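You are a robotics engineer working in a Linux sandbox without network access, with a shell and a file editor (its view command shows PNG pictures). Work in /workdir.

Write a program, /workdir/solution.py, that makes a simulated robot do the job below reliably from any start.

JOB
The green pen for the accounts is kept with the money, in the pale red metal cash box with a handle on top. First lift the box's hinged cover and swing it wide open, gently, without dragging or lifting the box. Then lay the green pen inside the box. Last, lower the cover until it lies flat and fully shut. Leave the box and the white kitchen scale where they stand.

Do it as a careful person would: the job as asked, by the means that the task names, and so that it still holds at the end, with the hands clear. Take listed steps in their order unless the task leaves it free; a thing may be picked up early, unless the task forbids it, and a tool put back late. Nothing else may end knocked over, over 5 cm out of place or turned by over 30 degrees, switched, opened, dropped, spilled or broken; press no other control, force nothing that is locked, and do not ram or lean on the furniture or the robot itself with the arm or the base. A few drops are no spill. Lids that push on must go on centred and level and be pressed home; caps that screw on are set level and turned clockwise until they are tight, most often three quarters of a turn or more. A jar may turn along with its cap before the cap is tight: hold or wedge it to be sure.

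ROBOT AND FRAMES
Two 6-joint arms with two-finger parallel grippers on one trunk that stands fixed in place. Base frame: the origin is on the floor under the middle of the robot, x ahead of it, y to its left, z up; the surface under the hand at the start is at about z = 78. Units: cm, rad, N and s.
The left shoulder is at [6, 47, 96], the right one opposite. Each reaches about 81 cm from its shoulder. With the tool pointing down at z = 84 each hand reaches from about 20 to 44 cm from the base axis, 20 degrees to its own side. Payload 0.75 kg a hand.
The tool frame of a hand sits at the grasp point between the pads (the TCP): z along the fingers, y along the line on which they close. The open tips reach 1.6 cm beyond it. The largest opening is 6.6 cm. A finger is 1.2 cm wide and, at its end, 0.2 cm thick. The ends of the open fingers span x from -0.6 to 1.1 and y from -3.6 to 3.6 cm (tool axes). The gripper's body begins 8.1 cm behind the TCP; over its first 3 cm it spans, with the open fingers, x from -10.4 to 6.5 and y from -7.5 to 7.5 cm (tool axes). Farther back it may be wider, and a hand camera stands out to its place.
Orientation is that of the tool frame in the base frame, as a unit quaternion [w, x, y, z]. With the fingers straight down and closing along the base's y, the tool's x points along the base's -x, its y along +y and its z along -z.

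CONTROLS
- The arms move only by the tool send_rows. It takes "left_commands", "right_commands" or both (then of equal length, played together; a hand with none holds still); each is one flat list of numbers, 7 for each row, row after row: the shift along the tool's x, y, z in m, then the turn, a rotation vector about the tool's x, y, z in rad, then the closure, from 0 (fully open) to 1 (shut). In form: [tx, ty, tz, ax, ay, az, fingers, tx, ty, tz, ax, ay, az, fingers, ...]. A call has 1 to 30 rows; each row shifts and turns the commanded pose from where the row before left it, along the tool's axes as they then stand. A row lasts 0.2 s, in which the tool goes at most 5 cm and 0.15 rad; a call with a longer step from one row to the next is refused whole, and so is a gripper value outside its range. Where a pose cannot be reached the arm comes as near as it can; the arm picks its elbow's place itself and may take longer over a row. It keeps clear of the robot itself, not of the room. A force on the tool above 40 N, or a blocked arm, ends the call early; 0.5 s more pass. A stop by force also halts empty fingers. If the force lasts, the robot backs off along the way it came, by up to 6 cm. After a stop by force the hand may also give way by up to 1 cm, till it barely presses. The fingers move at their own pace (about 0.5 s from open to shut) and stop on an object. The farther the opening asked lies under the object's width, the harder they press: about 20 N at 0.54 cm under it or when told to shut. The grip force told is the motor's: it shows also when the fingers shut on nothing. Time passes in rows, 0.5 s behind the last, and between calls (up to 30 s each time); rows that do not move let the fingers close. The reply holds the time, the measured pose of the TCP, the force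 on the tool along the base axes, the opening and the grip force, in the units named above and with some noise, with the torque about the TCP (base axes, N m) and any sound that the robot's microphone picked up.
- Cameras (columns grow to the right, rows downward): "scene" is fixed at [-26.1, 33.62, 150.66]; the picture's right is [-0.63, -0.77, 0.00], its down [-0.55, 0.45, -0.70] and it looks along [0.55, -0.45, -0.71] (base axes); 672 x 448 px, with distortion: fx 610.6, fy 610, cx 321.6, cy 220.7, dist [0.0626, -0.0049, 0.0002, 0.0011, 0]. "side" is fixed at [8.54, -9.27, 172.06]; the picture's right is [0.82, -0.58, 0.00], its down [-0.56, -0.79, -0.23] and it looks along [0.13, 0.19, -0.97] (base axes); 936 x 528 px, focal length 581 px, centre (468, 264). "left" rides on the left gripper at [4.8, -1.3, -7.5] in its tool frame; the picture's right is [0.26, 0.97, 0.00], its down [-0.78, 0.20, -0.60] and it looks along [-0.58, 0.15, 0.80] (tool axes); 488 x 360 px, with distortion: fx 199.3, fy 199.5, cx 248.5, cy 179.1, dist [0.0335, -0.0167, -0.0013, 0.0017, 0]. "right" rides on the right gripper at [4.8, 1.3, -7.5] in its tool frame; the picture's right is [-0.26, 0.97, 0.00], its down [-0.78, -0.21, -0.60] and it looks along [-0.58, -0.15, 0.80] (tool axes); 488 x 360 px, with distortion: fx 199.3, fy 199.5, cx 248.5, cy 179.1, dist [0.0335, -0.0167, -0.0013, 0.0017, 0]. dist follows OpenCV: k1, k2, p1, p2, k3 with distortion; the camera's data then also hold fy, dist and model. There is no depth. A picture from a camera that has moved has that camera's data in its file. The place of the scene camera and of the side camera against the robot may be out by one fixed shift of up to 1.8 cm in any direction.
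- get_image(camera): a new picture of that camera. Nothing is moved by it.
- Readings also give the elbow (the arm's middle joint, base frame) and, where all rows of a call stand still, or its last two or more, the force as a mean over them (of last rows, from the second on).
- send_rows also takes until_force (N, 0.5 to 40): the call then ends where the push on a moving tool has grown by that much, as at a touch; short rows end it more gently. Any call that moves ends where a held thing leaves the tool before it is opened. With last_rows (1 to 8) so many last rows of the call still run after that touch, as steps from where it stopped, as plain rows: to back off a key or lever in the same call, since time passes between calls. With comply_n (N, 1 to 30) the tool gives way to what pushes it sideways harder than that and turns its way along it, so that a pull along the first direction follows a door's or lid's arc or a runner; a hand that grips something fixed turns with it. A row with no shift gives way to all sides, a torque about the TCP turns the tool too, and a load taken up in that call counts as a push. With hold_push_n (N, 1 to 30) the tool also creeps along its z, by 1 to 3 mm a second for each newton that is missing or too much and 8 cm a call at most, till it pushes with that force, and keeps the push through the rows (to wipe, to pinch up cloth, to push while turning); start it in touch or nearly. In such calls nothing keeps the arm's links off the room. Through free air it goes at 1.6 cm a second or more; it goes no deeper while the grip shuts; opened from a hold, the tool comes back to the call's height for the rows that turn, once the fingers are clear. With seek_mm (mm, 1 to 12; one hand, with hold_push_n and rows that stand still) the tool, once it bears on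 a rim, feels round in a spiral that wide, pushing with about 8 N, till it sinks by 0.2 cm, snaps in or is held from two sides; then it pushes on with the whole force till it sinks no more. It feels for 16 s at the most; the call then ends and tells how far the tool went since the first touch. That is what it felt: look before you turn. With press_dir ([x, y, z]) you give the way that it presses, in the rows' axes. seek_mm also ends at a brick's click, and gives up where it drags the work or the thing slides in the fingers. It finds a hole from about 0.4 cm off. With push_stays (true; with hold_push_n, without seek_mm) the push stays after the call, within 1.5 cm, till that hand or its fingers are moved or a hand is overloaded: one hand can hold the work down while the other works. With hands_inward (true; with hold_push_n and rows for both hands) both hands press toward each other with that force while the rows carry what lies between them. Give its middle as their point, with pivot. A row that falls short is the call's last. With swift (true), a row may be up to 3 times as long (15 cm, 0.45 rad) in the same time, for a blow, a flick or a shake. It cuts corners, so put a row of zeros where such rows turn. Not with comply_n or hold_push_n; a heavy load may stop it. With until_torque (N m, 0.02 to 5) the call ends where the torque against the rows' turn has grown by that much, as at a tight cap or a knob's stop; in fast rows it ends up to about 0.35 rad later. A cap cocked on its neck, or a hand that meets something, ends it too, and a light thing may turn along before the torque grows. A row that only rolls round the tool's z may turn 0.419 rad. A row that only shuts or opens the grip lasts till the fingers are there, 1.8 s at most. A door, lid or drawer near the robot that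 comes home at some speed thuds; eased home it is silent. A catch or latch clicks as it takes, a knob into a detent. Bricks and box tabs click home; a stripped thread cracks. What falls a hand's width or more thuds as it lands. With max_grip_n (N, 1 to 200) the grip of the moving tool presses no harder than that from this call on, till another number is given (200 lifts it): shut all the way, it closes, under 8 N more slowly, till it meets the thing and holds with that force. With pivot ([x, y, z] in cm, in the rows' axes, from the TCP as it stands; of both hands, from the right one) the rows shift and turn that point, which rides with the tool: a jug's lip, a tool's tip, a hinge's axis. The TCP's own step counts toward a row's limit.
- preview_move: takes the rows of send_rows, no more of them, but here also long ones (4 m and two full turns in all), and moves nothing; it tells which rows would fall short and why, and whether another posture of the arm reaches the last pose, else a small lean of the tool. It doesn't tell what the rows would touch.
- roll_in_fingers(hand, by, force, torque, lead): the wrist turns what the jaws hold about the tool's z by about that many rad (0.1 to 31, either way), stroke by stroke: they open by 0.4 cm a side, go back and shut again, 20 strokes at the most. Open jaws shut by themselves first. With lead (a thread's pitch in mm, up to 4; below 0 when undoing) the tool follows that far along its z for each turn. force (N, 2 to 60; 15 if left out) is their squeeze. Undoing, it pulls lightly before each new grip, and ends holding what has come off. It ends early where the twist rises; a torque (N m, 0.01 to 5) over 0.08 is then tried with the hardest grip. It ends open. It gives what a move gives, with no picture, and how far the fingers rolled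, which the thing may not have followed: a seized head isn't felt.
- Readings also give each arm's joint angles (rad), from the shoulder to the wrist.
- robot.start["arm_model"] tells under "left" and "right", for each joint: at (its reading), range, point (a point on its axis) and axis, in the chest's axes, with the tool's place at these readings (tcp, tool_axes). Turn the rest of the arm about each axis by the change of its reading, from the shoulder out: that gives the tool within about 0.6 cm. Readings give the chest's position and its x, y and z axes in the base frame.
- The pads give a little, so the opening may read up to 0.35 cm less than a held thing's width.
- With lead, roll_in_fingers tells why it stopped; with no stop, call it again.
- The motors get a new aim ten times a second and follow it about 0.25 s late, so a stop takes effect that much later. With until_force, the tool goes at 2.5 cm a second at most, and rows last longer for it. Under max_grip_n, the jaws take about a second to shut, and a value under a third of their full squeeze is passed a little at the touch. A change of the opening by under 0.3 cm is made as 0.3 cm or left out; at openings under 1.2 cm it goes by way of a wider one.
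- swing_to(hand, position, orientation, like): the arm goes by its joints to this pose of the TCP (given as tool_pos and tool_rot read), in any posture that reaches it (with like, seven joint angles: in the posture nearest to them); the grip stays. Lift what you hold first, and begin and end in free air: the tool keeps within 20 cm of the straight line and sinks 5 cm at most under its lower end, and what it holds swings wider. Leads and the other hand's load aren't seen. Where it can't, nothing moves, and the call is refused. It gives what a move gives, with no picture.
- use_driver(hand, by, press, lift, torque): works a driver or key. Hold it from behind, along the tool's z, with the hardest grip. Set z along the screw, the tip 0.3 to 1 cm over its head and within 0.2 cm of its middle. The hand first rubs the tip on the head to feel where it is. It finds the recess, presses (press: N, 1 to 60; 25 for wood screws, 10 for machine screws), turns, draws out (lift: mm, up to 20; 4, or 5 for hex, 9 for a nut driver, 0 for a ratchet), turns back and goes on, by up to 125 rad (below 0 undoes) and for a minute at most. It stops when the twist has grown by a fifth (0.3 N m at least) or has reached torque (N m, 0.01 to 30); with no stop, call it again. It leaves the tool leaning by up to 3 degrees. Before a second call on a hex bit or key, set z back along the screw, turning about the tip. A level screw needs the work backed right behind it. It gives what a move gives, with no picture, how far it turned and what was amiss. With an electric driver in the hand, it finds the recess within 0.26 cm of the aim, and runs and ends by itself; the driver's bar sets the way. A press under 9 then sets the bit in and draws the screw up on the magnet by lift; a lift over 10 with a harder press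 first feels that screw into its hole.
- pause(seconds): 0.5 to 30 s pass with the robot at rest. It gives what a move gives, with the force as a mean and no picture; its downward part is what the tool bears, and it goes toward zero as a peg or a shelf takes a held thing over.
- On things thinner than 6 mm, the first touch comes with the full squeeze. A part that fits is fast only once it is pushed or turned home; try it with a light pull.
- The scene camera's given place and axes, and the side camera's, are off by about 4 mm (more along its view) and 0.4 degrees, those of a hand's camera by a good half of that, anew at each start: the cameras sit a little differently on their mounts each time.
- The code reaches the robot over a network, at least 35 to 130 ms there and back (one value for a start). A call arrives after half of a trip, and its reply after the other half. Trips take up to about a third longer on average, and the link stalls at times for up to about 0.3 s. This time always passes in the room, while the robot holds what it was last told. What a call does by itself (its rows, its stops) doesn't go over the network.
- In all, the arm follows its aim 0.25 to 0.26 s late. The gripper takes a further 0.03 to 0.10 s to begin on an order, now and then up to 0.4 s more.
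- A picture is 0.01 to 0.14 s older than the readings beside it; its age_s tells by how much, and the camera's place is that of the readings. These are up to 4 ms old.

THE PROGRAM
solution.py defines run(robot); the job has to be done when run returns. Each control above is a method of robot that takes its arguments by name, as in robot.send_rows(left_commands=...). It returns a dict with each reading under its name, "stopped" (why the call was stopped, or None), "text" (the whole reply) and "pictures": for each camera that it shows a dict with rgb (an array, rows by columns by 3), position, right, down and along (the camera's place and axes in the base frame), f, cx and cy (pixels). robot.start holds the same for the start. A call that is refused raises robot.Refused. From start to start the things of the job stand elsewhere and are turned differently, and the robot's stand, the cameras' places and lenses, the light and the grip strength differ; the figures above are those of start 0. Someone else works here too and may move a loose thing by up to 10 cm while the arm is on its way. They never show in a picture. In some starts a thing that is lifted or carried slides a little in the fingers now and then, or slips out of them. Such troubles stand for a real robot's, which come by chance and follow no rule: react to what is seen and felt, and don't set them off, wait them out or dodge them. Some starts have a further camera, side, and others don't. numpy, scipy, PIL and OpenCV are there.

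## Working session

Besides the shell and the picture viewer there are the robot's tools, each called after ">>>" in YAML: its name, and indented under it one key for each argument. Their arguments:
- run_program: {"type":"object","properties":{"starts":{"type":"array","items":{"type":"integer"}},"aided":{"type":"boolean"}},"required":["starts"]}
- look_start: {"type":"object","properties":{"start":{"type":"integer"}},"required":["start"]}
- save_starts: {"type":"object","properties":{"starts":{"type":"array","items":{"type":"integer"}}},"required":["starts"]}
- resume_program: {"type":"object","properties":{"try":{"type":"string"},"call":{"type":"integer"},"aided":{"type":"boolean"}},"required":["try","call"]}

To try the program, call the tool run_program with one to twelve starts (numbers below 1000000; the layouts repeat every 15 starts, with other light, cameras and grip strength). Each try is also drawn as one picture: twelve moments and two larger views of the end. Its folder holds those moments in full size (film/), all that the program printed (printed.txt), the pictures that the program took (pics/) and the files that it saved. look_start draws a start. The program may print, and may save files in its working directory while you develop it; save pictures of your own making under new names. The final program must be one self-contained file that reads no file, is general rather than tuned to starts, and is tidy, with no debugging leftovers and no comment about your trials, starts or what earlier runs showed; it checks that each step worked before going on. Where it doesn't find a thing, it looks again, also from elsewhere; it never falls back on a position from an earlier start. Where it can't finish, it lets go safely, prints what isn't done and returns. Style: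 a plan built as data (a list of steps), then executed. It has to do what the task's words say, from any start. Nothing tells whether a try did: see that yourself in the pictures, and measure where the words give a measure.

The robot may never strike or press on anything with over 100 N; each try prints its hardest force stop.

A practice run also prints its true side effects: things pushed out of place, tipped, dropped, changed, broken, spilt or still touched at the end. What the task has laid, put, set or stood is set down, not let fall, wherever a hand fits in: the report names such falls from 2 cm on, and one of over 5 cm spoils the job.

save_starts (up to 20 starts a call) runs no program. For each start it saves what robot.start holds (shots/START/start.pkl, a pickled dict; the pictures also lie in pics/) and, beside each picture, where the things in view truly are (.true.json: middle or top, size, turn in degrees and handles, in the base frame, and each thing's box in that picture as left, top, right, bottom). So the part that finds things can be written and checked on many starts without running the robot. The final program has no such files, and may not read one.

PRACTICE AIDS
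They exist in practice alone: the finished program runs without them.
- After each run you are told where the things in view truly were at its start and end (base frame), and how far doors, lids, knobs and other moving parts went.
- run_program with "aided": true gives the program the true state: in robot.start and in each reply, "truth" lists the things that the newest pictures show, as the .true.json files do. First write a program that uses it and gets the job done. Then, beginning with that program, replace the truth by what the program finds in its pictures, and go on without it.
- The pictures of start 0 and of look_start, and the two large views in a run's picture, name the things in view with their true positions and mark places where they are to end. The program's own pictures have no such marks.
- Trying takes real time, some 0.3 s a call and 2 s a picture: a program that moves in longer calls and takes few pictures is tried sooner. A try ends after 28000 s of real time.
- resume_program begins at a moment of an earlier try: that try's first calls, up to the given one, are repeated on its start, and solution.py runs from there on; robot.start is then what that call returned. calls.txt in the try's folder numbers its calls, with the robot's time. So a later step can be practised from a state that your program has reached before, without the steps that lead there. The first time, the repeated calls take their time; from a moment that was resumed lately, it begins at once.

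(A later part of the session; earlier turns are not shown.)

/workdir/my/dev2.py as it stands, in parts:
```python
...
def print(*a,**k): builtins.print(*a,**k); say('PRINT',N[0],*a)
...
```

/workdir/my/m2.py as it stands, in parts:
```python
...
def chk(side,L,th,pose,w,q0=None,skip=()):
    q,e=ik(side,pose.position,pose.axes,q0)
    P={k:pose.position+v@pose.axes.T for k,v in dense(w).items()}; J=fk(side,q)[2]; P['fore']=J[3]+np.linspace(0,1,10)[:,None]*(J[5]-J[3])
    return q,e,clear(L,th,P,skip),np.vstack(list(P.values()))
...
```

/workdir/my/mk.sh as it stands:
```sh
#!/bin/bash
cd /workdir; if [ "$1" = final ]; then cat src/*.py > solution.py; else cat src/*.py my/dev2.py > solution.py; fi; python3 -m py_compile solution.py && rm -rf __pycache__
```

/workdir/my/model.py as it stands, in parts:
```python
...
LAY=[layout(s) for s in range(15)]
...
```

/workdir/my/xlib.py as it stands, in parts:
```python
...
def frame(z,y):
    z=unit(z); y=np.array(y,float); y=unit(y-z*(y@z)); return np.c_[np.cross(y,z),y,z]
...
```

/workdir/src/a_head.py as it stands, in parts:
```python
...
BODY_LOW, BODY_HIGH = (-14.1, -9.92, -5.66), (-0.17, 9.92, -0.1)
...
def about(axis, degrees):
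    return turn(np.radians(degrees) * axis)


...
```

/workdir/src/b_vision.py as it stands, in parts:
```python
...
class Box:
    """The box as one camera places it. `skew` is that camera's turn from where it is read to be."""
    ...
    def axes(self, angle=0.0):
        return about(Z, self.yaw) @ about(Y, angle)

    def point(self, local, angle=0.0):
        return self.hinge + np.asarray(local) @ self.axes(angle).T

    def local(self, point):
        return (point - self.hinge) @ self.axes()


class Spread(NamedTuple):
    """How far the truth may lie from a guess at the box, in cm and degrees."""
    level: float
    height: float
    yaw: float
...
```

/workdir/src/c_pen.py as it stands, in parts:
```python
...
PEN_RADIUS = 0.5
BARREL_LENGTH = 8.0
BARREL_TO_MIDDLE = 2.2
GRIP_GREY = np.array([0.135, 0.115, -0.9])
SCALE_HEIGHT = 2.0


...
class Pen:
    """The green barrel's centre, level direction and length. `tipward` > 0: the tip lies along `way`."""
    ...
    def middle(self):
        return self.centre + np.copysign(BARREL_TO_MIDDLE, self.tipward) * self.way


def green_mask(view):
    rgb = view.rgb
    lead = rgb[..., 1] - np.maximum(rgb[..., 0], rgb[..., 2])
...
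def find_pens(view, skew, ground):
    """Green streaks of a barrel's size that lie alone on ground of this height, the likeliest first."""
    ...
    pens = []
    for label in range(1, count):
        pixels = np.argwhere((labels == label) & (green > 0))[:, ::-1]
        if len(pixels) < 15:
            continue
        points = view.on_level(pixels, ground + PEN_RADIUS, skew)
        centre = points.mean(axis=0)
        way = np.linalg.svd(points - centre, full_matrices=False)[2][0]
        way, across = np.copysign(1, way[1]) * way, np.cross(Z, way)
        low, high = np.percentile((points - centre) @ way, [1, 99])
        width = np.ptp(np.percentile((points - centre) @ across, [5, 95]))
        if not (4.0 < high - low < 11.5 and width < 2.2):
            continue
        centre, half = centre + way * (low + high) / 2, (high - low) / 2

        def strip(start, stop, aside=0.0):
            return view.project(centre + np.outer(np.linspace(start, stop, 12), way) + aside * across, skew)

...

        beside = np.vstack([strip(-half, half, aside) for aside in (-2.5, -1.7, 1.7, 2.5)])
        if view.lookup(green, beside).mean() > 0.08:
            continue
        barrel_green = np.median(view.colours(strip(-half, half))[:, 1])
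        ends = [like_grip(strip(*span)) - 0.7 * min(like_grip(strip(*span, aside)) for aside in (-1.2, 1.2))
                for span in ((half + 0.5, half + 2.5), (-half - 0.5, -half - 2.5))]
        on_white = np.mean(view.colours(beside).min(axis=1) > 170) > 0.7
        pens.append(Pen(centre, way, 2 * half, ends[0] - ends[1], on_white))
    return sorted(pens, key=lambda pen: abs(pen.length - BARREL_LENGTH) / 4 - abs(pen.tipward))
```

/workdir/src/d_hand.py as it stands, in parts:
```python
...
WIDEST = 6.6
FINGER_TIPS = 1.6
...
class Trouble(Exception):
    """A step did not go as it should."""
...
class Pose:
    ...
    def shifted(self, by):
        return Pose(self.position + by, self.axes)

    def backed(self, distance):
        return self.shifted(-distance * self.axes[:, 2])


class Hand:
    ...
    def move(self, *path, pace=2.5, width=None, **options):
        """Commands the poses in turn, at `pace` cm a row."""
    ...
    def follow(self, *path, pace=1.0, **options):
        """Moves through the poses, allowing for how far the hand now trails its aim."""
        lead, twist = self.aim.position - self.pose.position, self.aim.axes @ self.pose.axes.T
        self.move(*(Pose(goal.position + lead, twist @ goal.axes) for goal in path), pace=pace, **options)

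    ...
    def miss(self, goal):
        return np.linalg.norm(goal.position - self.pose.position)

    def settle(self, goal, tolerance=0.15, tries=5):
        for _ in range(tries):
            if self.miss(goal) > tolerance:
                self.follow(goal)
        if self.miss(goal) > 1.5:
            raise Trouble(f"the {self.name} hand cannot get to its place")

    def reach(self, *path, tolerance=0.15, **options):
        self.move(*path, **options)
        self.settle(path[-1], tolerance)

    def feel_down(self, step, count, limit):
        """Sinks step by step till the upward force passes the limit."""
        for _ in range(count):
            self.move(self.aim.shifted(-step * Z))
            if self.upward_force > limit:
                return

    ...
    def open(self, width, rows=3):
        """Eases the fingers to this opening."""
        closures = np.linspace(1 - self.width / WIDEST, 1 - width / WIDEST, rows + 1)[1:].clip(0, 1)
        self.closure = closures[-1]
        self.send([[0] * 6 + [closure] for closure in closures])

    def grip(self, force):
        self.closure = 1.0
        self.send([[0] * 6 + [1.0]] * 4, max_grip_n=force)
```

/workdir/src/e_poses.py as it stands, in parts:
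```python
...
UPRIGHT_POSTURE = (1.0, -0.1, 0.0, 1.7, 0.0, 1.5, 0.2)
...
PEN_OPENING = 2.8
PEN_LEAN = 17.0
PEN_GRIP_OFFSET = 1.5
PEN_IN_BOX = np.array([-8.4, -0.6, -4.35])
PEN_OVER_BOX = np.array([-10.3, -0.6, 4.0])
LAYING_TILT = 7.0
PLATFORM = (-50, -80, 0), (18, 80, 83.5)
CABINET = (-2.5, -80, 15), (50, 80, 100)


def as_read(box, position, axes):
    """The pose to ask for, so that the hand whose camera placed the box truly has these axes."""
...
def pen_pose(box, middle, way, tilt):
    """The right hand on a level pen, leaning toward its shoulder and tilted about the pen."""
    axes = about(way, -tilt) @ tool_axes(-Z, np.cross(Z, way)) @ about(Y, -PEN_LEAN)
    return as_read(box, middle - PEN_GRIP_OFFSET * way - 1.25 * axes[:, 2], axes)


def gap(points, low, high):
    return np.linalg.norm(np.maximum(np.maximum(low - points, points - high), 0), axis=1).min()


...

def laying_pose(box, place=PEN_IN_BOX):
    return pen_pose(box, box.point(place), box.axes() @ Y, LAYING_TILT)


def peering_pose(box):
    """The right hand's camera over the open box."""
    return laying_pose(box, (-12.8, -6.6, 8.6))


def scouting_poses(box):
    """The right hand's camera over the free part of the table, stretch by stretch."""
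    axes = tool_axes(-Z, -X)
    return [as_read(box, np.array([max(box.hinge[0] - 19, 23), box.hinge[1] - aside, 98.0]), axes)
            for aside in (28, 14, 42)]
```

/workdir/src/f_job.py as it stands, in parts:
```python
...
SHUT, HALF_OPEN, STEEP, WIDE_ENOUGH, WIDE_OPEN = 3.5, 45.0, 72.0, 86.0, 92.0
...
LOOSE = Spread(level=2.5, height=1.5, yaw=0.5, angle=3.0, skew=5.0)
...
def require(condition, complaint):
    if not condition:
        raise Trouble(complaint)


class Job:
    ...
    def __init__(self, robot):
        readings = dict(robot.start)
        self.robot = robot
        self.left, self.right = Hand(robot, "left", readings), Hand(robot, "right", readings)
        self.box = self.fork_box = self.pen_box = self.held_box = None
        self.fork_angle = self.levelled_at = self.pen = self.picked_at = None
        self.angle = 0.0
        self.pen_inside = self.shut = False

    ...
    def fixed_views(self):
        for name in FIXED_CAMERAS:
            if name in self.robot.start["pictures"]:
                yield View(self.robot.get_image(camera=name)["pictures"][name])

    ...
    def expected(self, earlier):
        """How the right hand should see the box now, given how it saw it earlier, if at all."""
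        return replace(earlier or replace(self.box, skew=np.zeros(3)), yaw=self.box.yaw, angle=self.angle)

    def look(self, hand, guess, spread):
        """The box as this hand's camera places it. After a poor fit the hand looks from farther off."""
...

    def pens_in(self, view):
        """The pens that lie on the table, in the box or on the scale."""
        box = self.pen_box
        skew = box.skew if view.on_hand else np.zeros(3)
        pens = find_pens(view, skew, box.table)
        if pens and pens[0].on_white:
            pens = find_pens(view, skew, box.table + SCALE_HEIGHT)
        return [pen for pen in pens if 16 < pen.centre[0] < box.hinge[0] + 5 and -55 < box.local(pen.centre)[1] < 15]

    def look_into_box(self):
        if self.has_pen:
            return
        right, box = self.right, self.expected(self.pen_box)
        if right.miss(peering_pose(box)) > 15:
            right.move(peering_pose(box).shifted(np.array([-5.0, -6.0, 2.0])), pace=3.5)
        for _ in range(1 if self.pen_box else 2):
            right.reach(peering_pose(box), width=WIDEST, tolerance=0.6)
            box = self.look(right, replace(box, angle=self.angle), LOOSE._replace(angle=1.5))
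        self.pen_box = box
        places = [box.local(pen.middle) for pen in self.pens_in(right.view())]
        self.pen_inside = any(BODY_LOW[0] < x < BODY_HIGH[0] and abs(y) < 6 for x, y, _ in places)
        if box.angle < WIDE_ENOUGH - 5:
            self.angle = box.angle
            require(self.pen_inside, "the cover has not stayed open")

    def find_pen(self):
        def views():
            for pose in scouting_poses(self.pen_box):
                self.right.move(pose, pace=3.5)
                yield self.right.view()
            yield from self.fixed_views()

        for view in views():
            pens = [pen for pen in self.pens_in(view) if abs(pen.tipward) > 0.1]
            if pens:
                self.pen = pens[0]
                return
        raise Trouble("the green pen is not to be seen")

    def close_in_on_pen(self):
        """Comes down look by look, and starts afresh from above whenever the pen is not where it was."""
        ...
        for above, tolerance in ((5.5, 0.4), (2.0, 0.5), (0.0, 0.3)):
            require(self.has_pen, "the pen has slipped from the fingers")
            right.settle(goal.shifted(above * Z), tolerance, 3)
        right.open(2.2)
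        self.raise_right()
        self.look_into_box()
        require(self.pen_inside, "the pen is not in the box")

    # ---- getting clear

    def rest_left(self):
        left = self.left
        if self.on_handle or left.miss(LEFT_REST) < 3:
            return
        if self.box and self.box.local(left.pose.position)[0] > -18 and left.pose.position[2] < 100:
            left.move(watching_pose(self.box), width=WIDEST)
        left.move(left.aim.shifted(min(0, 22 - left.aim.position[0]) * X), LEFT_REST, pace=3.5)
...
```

```bash
cd /workdir && python3 - <<'E'
def sub(p,*pairs):
    s=open(p).read()
    for a,b in pairs:
        assert s.count(a)==1,(p,a)
        s=s.replace(a,b)
    open(p,'w').write(s)

sub('src/b_vision.py',('''        return (point - self.hinge) @ self.axes()
''','''        return (point - self.hinge) @ self.axes()

    def holds(self, point):
        """Whether the point lies in the box or over it."""
        x, y, _ = self.local(point)
        return BODY_LOW[0] < x < BODY_HIGH[0] and abs(y) < 7
'''))
sub('src/c_pen.py',('''SCALE_HEIGHT = 2.0
''','''SCALE_HEIGHT, BOX_FLOOR_HEIGHT = 2.0, 0.6
'''),('''        return self.centre + np.copysign(BARREL_TO_MIDDLE, self.tipward) * self.way
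''','''        return self.centre + np.copysign(BARREL_TO_MIDDLE, self.tipward) * self.way

    def facing(self, direction):
        return self if self.way @ direction > 0 else replace(self, way=-self.way, tipward=-self.tipward)
'''),('''        way, across = np.copysign(1, way[1]) * way, np.cross(Z, way)
''','''        across = np.cross(Z, way)
'''),('''        pens.append(Pen(centre, way, 2 * half, ends[0] - ends[1], on_white))
''','''        pens.append(Pen(centre, way, 2 * half, ends[0] - ends[1], on_white).facing(Y + 0.45 * X))
'''))
s=open('src/e_poses.py').read()
i=s.index('def gap(points'); j=s.index('def laying_pose')
s=s[:i]+'''def hand_outline(opening):
    """Points on the fingers, their rails, the camera with its bracket, and the wrist, in the tool frame."""
    fingers = [[side * (0.6 + back / 3), finger * (opening / 2 + 0.25 + 0.4 * back), FINGER_TIPS - back]
               for back in np.linspace(0, 6.6, 12) for side in (-1, 0, 1) for finger in (-1, 1)]
    body = [[x, y, z] for x in (-3, 3) for y in (-7.5, 7.5) for z in (-8, -15, -22)]
    camera = [[x, y, -7.8] for x in (-10.4, 6.5) for y in (-2.5, 2.5)]
    return np.array(fingers + body + camera)


def gap(points, low, high):
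    """From a block to the nearest of the points; below 0 if one is in it."""
    beyond = np.maximum(low - points, points - high)
    return np.min(np.linalg.norm(np.maximum(beyond, 0), axis=1) + np.minimum(beyond.max(axis=1), 0))


def room(box, pose, outline_points, inside):
    """The gap, up to ample, to the open box, the cabinet and the robot's platform."""
    points = pose.position + outline_points @ pose.axes.T
    blocks = [CABINET, RAISED_COVER, *(BOX_WALLS if inside else [(BODY_LOW, BODY_HIGH)])]
    return min(AMPLE_ROOM, gap(points, *PLATFORM), *(gap(box.local(points), *block) for block in blocks))


def picking_room(box, pen, pose):
    return room(box, pose, hand_outline(PEN_OPENING), box.holds(pen.middle))


def picking_pose(box, pen):
    """The least tilted pose on the pen that leaves the hand room."""
    poses = [pen_pose(box, pen.middle, pen.way, tilt) for tilt in sorted(range(-28, 29, 4), key=abs)]
    return max(poses, key=lambda pose: picking_room(box, pen, pose))


def drawn_inward(box, pose):
    """The pose with the pen moved in from the table's edge, as far as the box leaves room."""
    way = -about(Y, PEN_LEAN) @ X
    pen = PEN_DEPTH * Z + np.outer(PEN_GRIP_OFFSET + np.linspace(-7.5, 7.5, 11), way)
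    points = np.vstack([hand_outline(2 * PEN_RADIUS), pen])
    while box.local(pose.position)[0] < CARRYING_LINE and room(box, pose.shifted(X / 2), points, False) >= AMPLE_ROOM:
        pose = pose.shifted(X / 2)
    return pose


'''+s[j:]
open('src/e_poses.py','w').write(s)
sub('src/e_poses.py',('''PEN_LEAN = 17.0
PEN_GRIP_OFFSET = 1.5
''','''PEN_LEAN = 19.0
PEN_GRIP_OFFSET = 2.2
PEN_DEPTH = 1.25
'''),('''LAYING_TILT = 7.0
''','''LAYING_TILT = 10.0
CARRYING_LINE = -12.0
AMPLE_ROOM = 1.3
'''),('''CABINET = (-2.5, -80, 15), (50, 80, 100)
''','''CABINET = (-2.5, -80, 15), (50, 80, 100)
RAISED_COVER = (-0.5, -10, -6), (20, 10, 14.5)
BOX_WALLS = [((-30, -30, -9), (-13.8, 30, -0.1)), ((-30, -30, -9), (0, -9.6, -0.1)), ((-30, 9.6, -9), (0, 30, -0.1))]
'''),("middle - PEN_GRIP_OFFSET * way - 1.25 * axes[:, 2]","middle - PEN_GRIP_OFFSET * way - PEN_DEPTH * axes[:, 2]"))

s=open('src/f_job.py').read()
i=s.index('    def pens_in(self'); j=s.index('    # ---- getting clear')
s=s[:i]+'''    def pens_in(self, view):
        """The pens that lie on the table, in the box or on the scale."""
        box = self.pen_box
        skew = box.skew if view.on_hand else np.zeros(3)
        pens = find_pens(view, skew, box.table)
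        if pens and (pens[0].on_white or box.holds(pens[0].middle)):
            pens = find_pens(view, skew, box.table + (BOX_FLOOR_HEIGHT if box.holds(pens[0].middle) else SCALE_HEIGHT))
        return [pen for pen in pens if 16 < pen.centre[0] < box.hinge[0] + 5 and -55 < box.local(pen.centre)[1] < 15]

    def look_into_box(self):
        """A pen that only fell in is to be taken up and laid properly, if the hand has room for that."""
        if self.has_pen:
            return
        right, box = self.right, self.expected(self.pen_box)
        if right.miss(peering_pose(box)) > 15:
            right.move(peering_pose(box).shifted(np.array([-5.0, -6.0, 2.0])), pace=3.5)
        for _ in range(1 if self.pen_box else 2):
            right.reach(peering_pose(box), width=WIDEST, tolerance=0.6)
            box = self.look(right, replace(box, angle=self.angle), LOOSE._replace(angle=1.5))
        self.pen_box = box
        self.pen = pen = next((pen for pen in self.pens_in(right.view()) if box.holds(pen.middle)), None)
        self.pen_inside = pen is not None and (self.pen_laid or picking_room(box, pen, picking_pose(box, pen)) < 0.4)
        if box.angle < WIDE_ENOUGH - 5:
            self.angle = box.angle
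            require(self.pen_inside, "the cover has not stayed open")

    def find_pen(self):
        def views():
            for pose in scouting_poses(self.pen_box):
                self.right.move(pose, pace=3.5)
                yield self.right.view()
            yield from self.fixed_views()

        for view in views():
            pens = [pen for pen in self.pens_in(view) if abs(pen.tipward) > 0.1]
            if pens:
                self.pen = pens[0]
                return
        raise Trouble("the green pen is not to be seen")

    def close_in_on_pen(self):
        """Comes down look by look, and starts afresh from above whenever the pen is not where it was."""
        right, distance = self.right, 11
        for _ in range(16):
            right.reach(picking_pose(self.pen_box, self.pen).backed(distance), width=3.6, tolerance=0.7)
            pens = [pen for pen in self.pens_in(right.view()) if np.linalg.norm(pen.centre - self.pen.centre) < 15]
            require(pens, "the pen is not where it was seen")
            shift = np.linalg.norm(pens[0].middle - self.pen.middle)
            self.pen = pens[0].facing(self.pen.way)
            if shift > 2.5 and distance < 11:
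                right.move(right.aim.shifted(6 * Z))
            if shift < 0.4 and distance < 11 and abs(self.pen.length - BARREL_LENGTH) < 1.3:
                return
            distance = 11 if shift > 2.5 else 5
        raise Trouble("the pen does not lie still")

    def grip_pen(self):
        """The pen is thin, so the hand feels for the ground; twice, as the fingers reach farther when nearly shut."""
        right = self.right
        goal = picking_pose(self.pen_box, self.pen)
        right.settle(goal.backed(2.4), 0.25, 2)
        right.follow(goal.shifted(0.9 * Z), width=PEN_OPENING)
        touch = right.upward_force + 5
        right.feel_down(0.25, 12, touch)
        right.move(right.aim.shifted(0.7 * Z))
        right.open(1.5)
        right.feel_down(0.15, 10, touch - 2)
        right.move(right.aim.shifted(0.15 * Z))
        self.picked_at, self.pen_laid = right.pose, False
        right.grip(12)
        require(self.has_pen, "the fingers missed the pen")

    def pick_up_pen(self):
        if self.has_pen or self.pen_inside:
            return
        if self.pen is None:
            self.find_pen()
        self.close_in_on_pen()
        self.grip_pen()
        lifted = self.picked_at.shifted(2.8 * Z)
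        self.right.settle(lifted, 0.9, 3)
        if not self.pen_box.holds(lifted.position):
            self.right.follow(drawn_inward(self.pen_box, lifted), pace=1.5)

    def raise_right(self):
        """Straight up to where the fingers and the pen pass over the box's rim."""
        right = self.right
        height = laying_pose(self.pen_box, PEN_OVER_BOX).position[2]
        if right.pose.position[2] < height - 1:
            goal = Pose(right.pose.position * (1, 1, 0) + height * Z, right.aim.axes)
            if self.pen_box.local(goal.position)[0] > PEN_OVER_BOX[0]:
                right.follow(goal.shifted(-4 * Z), pace=1.5)
                goal = goal.shifted(-2 * X)
            right.settle(goal, 0.8)

    def lay_pen(self):
        if self.pen_inside:
            return
        right, box = self.right, self.pen_box
        if not box.holds(right.pose.position) or right.miss(laying_pose(box)) > 7:
            self.raise_right()
            right.follow(laying_pose(box, PEN_OVER_BOX), pace=2.0)
            right.settle(laying_pose(box, PEN_OVER_BOX), 0.6)
            right.settle(laying_pose(box).shifted(5.5 * Z), 0.4, 3)
        for above, tolerance in ((2.0, 0.5), (0.0, 0.3)):
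            require(self.has_pen, "the pen has slipped from the fingers")
            right.settle(laying_pose(box).shifted(above * Z), tolerance, 3)
        self.pen_laid = True
        right.open(2.2)
        self.raise_right()
        self.look_into_box()
        require(self.pen_inside, "the pen is not in the box")

'''+s[j:]
s=s.replace("self.pen_inside = self.shut = False","self.pen_laid = self.pen_inside = self.shut = False")
open('src/f_job.py','w').write(s)
E
my/mk.sh; cd my; cat > m6.py <<'E'
from m2 import *
for s,L in enumerate(LAY):
    b=Box(L['P']); way=about(Z,L['pyaw'])@X; pen=Pen(L['pen'],way,8,1,False).facing(Y+.45*X); pen.centre=L['pen']-2.2*pen.way
    P=picking_pose(b,pen); D=drawn_inward(b,P.shifted(2.8*Z))
    o=[]
    for pose,w in((P,2.8),(D,1),(laying_pose(b),2.2),(laying_pose(b,PEN_OVER_BOX),1),(laying_pose(b).shifted(5.5*Z),1),(peering_pose(b),6.6)):
        q,e,c,_=chk('right',L,91.5,pose,w,UPRIGHT_POSTURE,skip=[('fing','table')]+([('fing','body')] if len(o)>=2 else [])); o.append(f"q4 {q[3]:.2f} {c[0][0]}{c[0][1][:2]}-{c[0][2][:3]}")
    print(s,'room %.1f in %.1f'%(picking_room(b,pen,P),D.position[0]-P.position[0]),' | '.join(o))
b=Box(LAY[1]['P'])
for x in range(-13,-1):
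    o=[]
    for w in(90,110,70,50):
        way=about(Z,w)@X; pen=Pen(b.point((x,-0.6,-5))-2.2*way,way,8,1,False); o.append(round(picking_room(b,pen,picking_pose(b,pen)),1))
    print(x,np.array(o))
print('laying room',room(b,laying_pose(b),hand_outline(2.2),True))
way=-about(Y,PEN_LEAN)@X; print(laying_pose(b).axes@way)
E
python3 m6.py
```

```text
0 room 1.3 in 0.0 q4 2.03 1.4fi-pla | q4 2.03 2.2fi-pla | q4 1.29 2.3cu-bod | q4 1.25 4.6ra-lid | q4 1.25 2.7ra-lid | q4 1.54 8.2fi-pla
1 room 1.3 in 1.5 q4 2.16 4.7fi-bod | q4 2.11 4.8fi-bod | q4 1.61 2.0fi-sca | q4 1.60 2.6ra-kno | q4 1.57 2.4ra-kno | q4 1.81 4.5ra-kno
2 room 1.3 in 1.0 q4 2.39 5.3ra-pla | q4 2.34 7.2fi-sca | q4 1.39 2.3cu-bod | q4 1.37 4.6ra-lid | q4 1.35 2.7ra-lid | q4 1.63 8.3fi-lid
3 room 1.3 in 11.5 q4 2.40 6.8cu-tab | q4 1.97 4.6fi-sca | q4 1.13 2.3cu-bod | q4 1.14 2.6ra-kno | q4 1.08 2.4ra-kno | q4 1.42 4.5ra-kno
4 room 1.3 in 4.5 q4 2.30 1.5cu-pla | q4 2.19 6.3fi-sca | q4 1.39 2.3cu-bod | q4 1.37 4.6ra-lid | q4 1.35 2.7ra-lid | q4 1.63 8.3fi-lid
5 room 1.3 in 4.0 q4 2.11 4.4fi-sca | q4 1.99 2.3fi-sca | q4 1.09 2.3cu-bod | q4 1.07 2.6ra-kno | q4 1.04 2.4ra-kno | q4 1.40 4.5ra-kno
6 room 1.3 in 0.0 q4 2.42 1.5fi-pla | q4 2.41 3.1fi-pla | q4 1.28 2.3cu-bod | q4 1.24 4.6ra-lid | q4 1.23 2.7ra-lid | q4 1.53 8.3fi-lid
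7 room 1.3 in 1.5 q4 2.13 4.4fi-sca | q4 2.07 5.6fi-sca | q4 1.60 2.3cu-bod | q4 1.59 2.6ra-kno | q4 1.56 2.4ra-kno | q4 1.80 4.5ra-kno
8 room 1.3 in 7.0 q4 2.22 4.8fi-bod | q4 1.99 1.9fi-bod | q4 1.60 2.3cu-bod | q4 1.60 2.6ra-kno | q4 1.56 2.4ra-kno | q4 1.79 4.5ra-kno
9 room 1.3 in 3.5 q4 2.36 3.1ra-pla | q4 2.25 4.1fi-sca | q4 1.39 2.3cu-bod | q4 1.36 2.6ra-kno | q4 1.35 2.4ra-kno | q4 1.63 4.5ra-kno
10 room 1.3 in 4.5 q4 2.49 1.9fi-pla | q4 2.36 6.5ra-pla | q4 1.64 2.3cu-bod | q4 1.62 4.6ra-lid | q4 1.61 2.7ra-lid | q4 1.84 8.3fi-lid
11 room 1.3 in 10.0 q4 2.30 4.6ra-pla | q4 1.97 2.4fi-sca | q4 1.31 2.3cu-bod | q4 1.31 2.6ra-kno | q4 1.27 2.4ra-kno | q4 1.57 4.5ra-kno
12 room 1.3 in 7.5 q4 2.61 3.5ra-pla | q4 2.32 2.4fi-sca | q4 1.92 2.3cu-bod | q4 1.91 2.6ra-kno | q4 1.88 2.4ra-kno | q4 2.07 4.5ra-kno
13 room 1.3 in 0.5 q4 1.97 6.5fi-sca | q4 1.94 8.3fi-sca | q4 0.93 2.3cu-bod | q4 0.91 4.6ra-lid | q4 0.87 2.7ra-lid | q4 1.29 8.3fi-lid
14 room 1.3 in 4.0 q4 2.49 1.6fi-pla | q4 2.37 6.2ra-pla | q4 1.44 2.3cu-bod | q4 1.42 4.6ra-lid | q4 1.40 2.7ra-lid | q4 1.67 8.3fi-lid
-13 [-1.3 -0.9 -2.1 -2.9]
-12 [-0.6 -0.9 -1.5 -2.1]
-11 [-0.7 -0.5 -0.9 -1.5]
-10 [-0.3 -0.2 -0.5 -0.9]
-9 [ 0.2  0.1 -0.6 -0.4]
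-8 [ 0.8 -0.1 -0.2 -0. ]
-7 [ 0.8 -0.4  0.1  0.1]
-6 [ 0.4 -0.9  0.6  0.1]
-5 [-0.2 -1.6  0.5  0.6]
-4 [-0.2 -2.   0.1  0.5]
-3 [-0.5 -2.9 -0.2  0.2]
-2 [-1.4 -2.9 -0.4 -0.2]
laying room 0.6027407923002492
[-0.  1. -0.]
```

```bash
cd /workdir && python3 - <<'E'
p='src/e_poses.py'; s=open(p).read()
a='''    body = [[x, y, z] for x in (-3, 3) for y in (-7.5, 7.5) for z in (-8, -15, -22)]
    camera = [[x, y, -7.8] for x in (-10.4, 6.5) for y in (-2.5, 2.5)]
    return np.array(fingers + body + camera)
'''
b='''    rails = [[x, y, z] for x in (-2.8, 2.8) for y in (-7.5, 7.5) for z in (-8.1, -10.5)]
    camera = [[x, y, -8.0] for x in (-10.4, 6.5) for y in (-2.4, 2.4)]
    wrist = [[x, y, z] for x in (-3.5, 3.5) for y in (-3.5, 3.5) for z in (-17, -23)]
    return np.array(fingers + rails + camera + wrist)
'''
assert a in s; open(p,'w').write(s.replace(a,b))
E
my/mk.sh; cd my; cat >> m6.py <<'E'
P=laying_pose(b); pts_=P.position+hand_outline(2.2)@P.axes.T
for blk in [CABINET,RAISED_COVER,*BOX_WALLS]:
    g=[G['gap'](b.local(p[None]),*blk) for p in pts_]; i=np.argmin(g); print(blk,round(g[i],2),hand_outline(2.2)[i])
E
python3 m6.py | cut -c1-60 | tail -34
```

```text
0 room 1.0 in 0.0 q4 2.03 1.4fi-pla | q4 2.03 2.2fi-pla | q4
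1 room 1.3 in 1.5 q4 2.16 4.7fi-bod | q4 2.11 4.8fi-bod | q4
2 room 1.3 in 1.5 q4 2.34 6.1ra-pla | q4 2.28 6.6fi-sca | q4
3 room 1.3 in 11.5 q4 2.40 6.8cu-tab | q4 1.97 4.6fi-sca | q
4 room 1.3 in 4.5 q4 2.30 1.5cu-pla | q4 2.19 6.3fi-sca | q4
5 room 1.3 in 4.0 q4 2.11 4.4fi-sca | q4 1.99 2.3fi-sca | q4
6 room 1.3 in 0.5 q4 2.42 1.5fi-pla | q4 2.40 3.6fi-pla | q4
7 room 1.3 in 4.0 q4 2.13 4.4fi-sca | q4 1.99 3.7fi-sca | q4
8 room 1.3 in 7.0 q4 2.22 4.8fi-bod | q4 1.99 1.9fi-bod | q4
9 room 1.3 in 5.0 q4 2.36 3.1ra-pla | q4 2.21 2.7fi-sca | q4
10 room 1.3 in 4.5 q4 2.49 1.9fi-pla | q4 2.36 6.5ra-pla | q
11 room 1.3 in 10.0 q4 2.30 4.6ra-pla | q4 1.97 2.4fi-sca | 
12 room 1.3 in 7.5 q4 2.61 3.5ra-pla | q4 2.32 2.4fi-sca | q
13 room 1.3 in 3.0 q4 1.97 6.5fi-sca | q4 1.85 6.3fi-sca | q
14 room 1.3 in 4.0 q4 2.49 1.6fi-pla | q4 2.37 6.2ra-pla | q
-13 [-0.9 -0.7 -2.1 -2.9]
-12 [-0.6 -0.4 -1.4 -2.1]
-11 [-0.1  0.  -0.7 -1.4]
-10 [ 0.4  0.2 -0.5 -0.8]
-9 [ 0.5  0.5 -0.  -0.4]
-8 [ 0.8  0.1  0.1 -0. ]
-7 [ 0.8 -0.3  0.3  0.1]
-6 [ 0.5 -0.7  0.7  0.1]
-5 [-0.  -1.4  0.7  0.6]
-4 [-0.3 -1.9  0.1  0.7]
-3 [-0.4 -2.9 -0.1  0.3]
-2 [-1.4 -3.  -0.4 -0. ]
laying room 0.6027407923002492
[-0.  1. -0.]
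((-2.5, -80, 15), (50, 80, 100)) 5.68 [ -3.5  -3.5 -17. ]
((-0.5, -10, -6), (20, 10, 14.5)) 1.89 [ 2.8 -7.5 -8.1]
((-30, -30, -9), (-13.8, 30, -0.1)) 0.6 [ 2.8   3.99 -5.  ]
((-30, -30, -9), (0, -9.6, -0.1)) 1.86 [ 6.5  2.4 -8. ]
((-30, 9.6, -9), (0, 30, -0.1)) 9.17 [-10.4   2.4  -8. ]
```

```bash
cd /workdir && cat > my/sub.py <<'E'
def sub(p,*pairs):
    p='/workdir/src/'+p; s=open(p).read()
    for a,b in pairs:
        assert s.count(a)==1,(p,a,s.count(a))
        s=s.replace(a,b)
    open(p,'w').write(s)
def between(p,a,b,new):
    p='/workdir/src/'+p; s=open(p).read(); i=s.index(a); j=s.index(b,i); open(p,'w').write(s[:i]+new+s[j:])
E
cd my && python3 - <<'E'
from sub import *
between('e_poses.py','def room(box','def picking_pose','''def room(box, pose, tool_points, blocks):
    """The gap, up to ample, to these blocks of the box's frame, the cover, the cabinet and the robot's platform."""
    points = pose.position + tool_points @ pose.axes.T
    gaps = [gap(box.local(points), *block) for block in (*blocks, RAISED_COVER, CABINET)]
    return min(AMPLE_ROOM, gap(points, *PLATFORM), *gaps)


def picking_room(box, pen, pose):
    return room(box, pose, hand_outline(PEN_OPENING), BOX_WALLS if box.holds(pen.middle) else [BOX_BODY])


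''')
between('e_poses.py','    while box.local(pose.position)[0] < CARRYING_LINE','        pose = pose.shifted(X / 2)','''    while room(box, pose.shifted(X / 2), points, [BOX_BODY, BACK_OF_TABLE]) >= AMPLE_ROOM:
''')
sub('e_poses.py',("CARRYING_LINE = -12.0\n",""),("BOX_WALLS = [","BACK_OF_TABLE = (-9.5, -200, -9), (50, 200, -1)\nBOX_BODY = BODY_LOW, BODY_HIGH\nBOX_WALLS = ["),("[-8.4, -0.6, -4.35]","[-8.1, -0.6, -4.35]"))
sub('f_job.py',("picking_pose(box, pen)) < 0.4)","picking_pose(box, pen)) < 0)"))
E
./mk.sh; cd /workdir/my; python3 m6.py | cut -c1-75 | head -15
```

```text
0 room 1.0 in 0.0 q4 2.03 1.4fi-pla | q4 2.03 2.2fi-pla | q4 1.28 2.2ra-lid
1 room 1.3 in 1.5 q4 2.16 4.7fi-bod | q4 2.11 4.8fi-bod | q4 1.60 1.9fi-sca
2 room 1.3 in 0.0 q4 2.34 6.1ra-pla | q4 2.32 7.9fi-sca | q4 1.38 2.2ra-lid
3 room 1.3 in 6.5 q4 2.40 6.8cu-tab | q4 2.16 8.1fi-sca | q4 1.11 2.2ra-lid
4 room 1.3 in 0.0 q4 2.30 1.5cu-pla | q4 2.29 4.1cu-pla | q4 1.38 2.2ra-lid
5 room 1.3 in 0.5 q4 2.11 4.4fi-sca | q4 2.09 5.6fi-sca | q4 1.07 2.2ra-lid
6 room 1.3 in 0.0 q4 2.42 1.5fi-pla | q4 2.41 3.1fi-pla | q4 1.27 2.2ra-lid
7 room 1.3 in 3.5 q4 2.13 4.4fi-sca | q4 2.00 4.0fi-sca | q4 1.59 2.2fi-sca
8 room 1.3 in 7.0 q4 2.22 4.8fi-bod | q4 1.99 1.9fi-bod | q4 1.59 2.2ra-lid
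9 room 1.3 in 3.5 q4 2.36 3.1ra-pla | q4 2.25 4.1fi-sca | q4 1.38 2.2ra-lid
10 room 1.3 in 1.0 q4 2.49 1.9fi-pla | q4 2.45 4.7fi-pla | q4 1.64 2.2ra-li
11 room 1.3 in 7.5 q4 2.30 4.6ra-pla | q4 2.06 4.7fi-sca | q4 1.30 2.2ra-li
12 room 1.3 in 6.5 q4 2.61 3.5ra-pla | q4 2.36 3.3fi-sca | q4 1.91 2.2ra-li
13 room 1.3 in 1.0 q4 1.97 6.5fi-sca | q4 1.92 7.9fi-sca | q4 0.91 2.2ra-li
14 room 1.3 in 1.0 q4 2.49 1.6fi-pla | q4 2.45 4.4fi-pla | q4 1.43 2.2ra-li
Traceback (most recent call last):
  File "/workdir/my/m6.py", line 15, in <module>
    print('laying room',room(b,laying_pose(b),hand_outline(2.2),True))
                        ~~~~^^^^^^^^^^^^^^^^^^^^^^^^^^^^^^^^^^^^^^^^^
  File "<string>", line 637, in room
TypeError: Value after * must be an iterable, not bool
```

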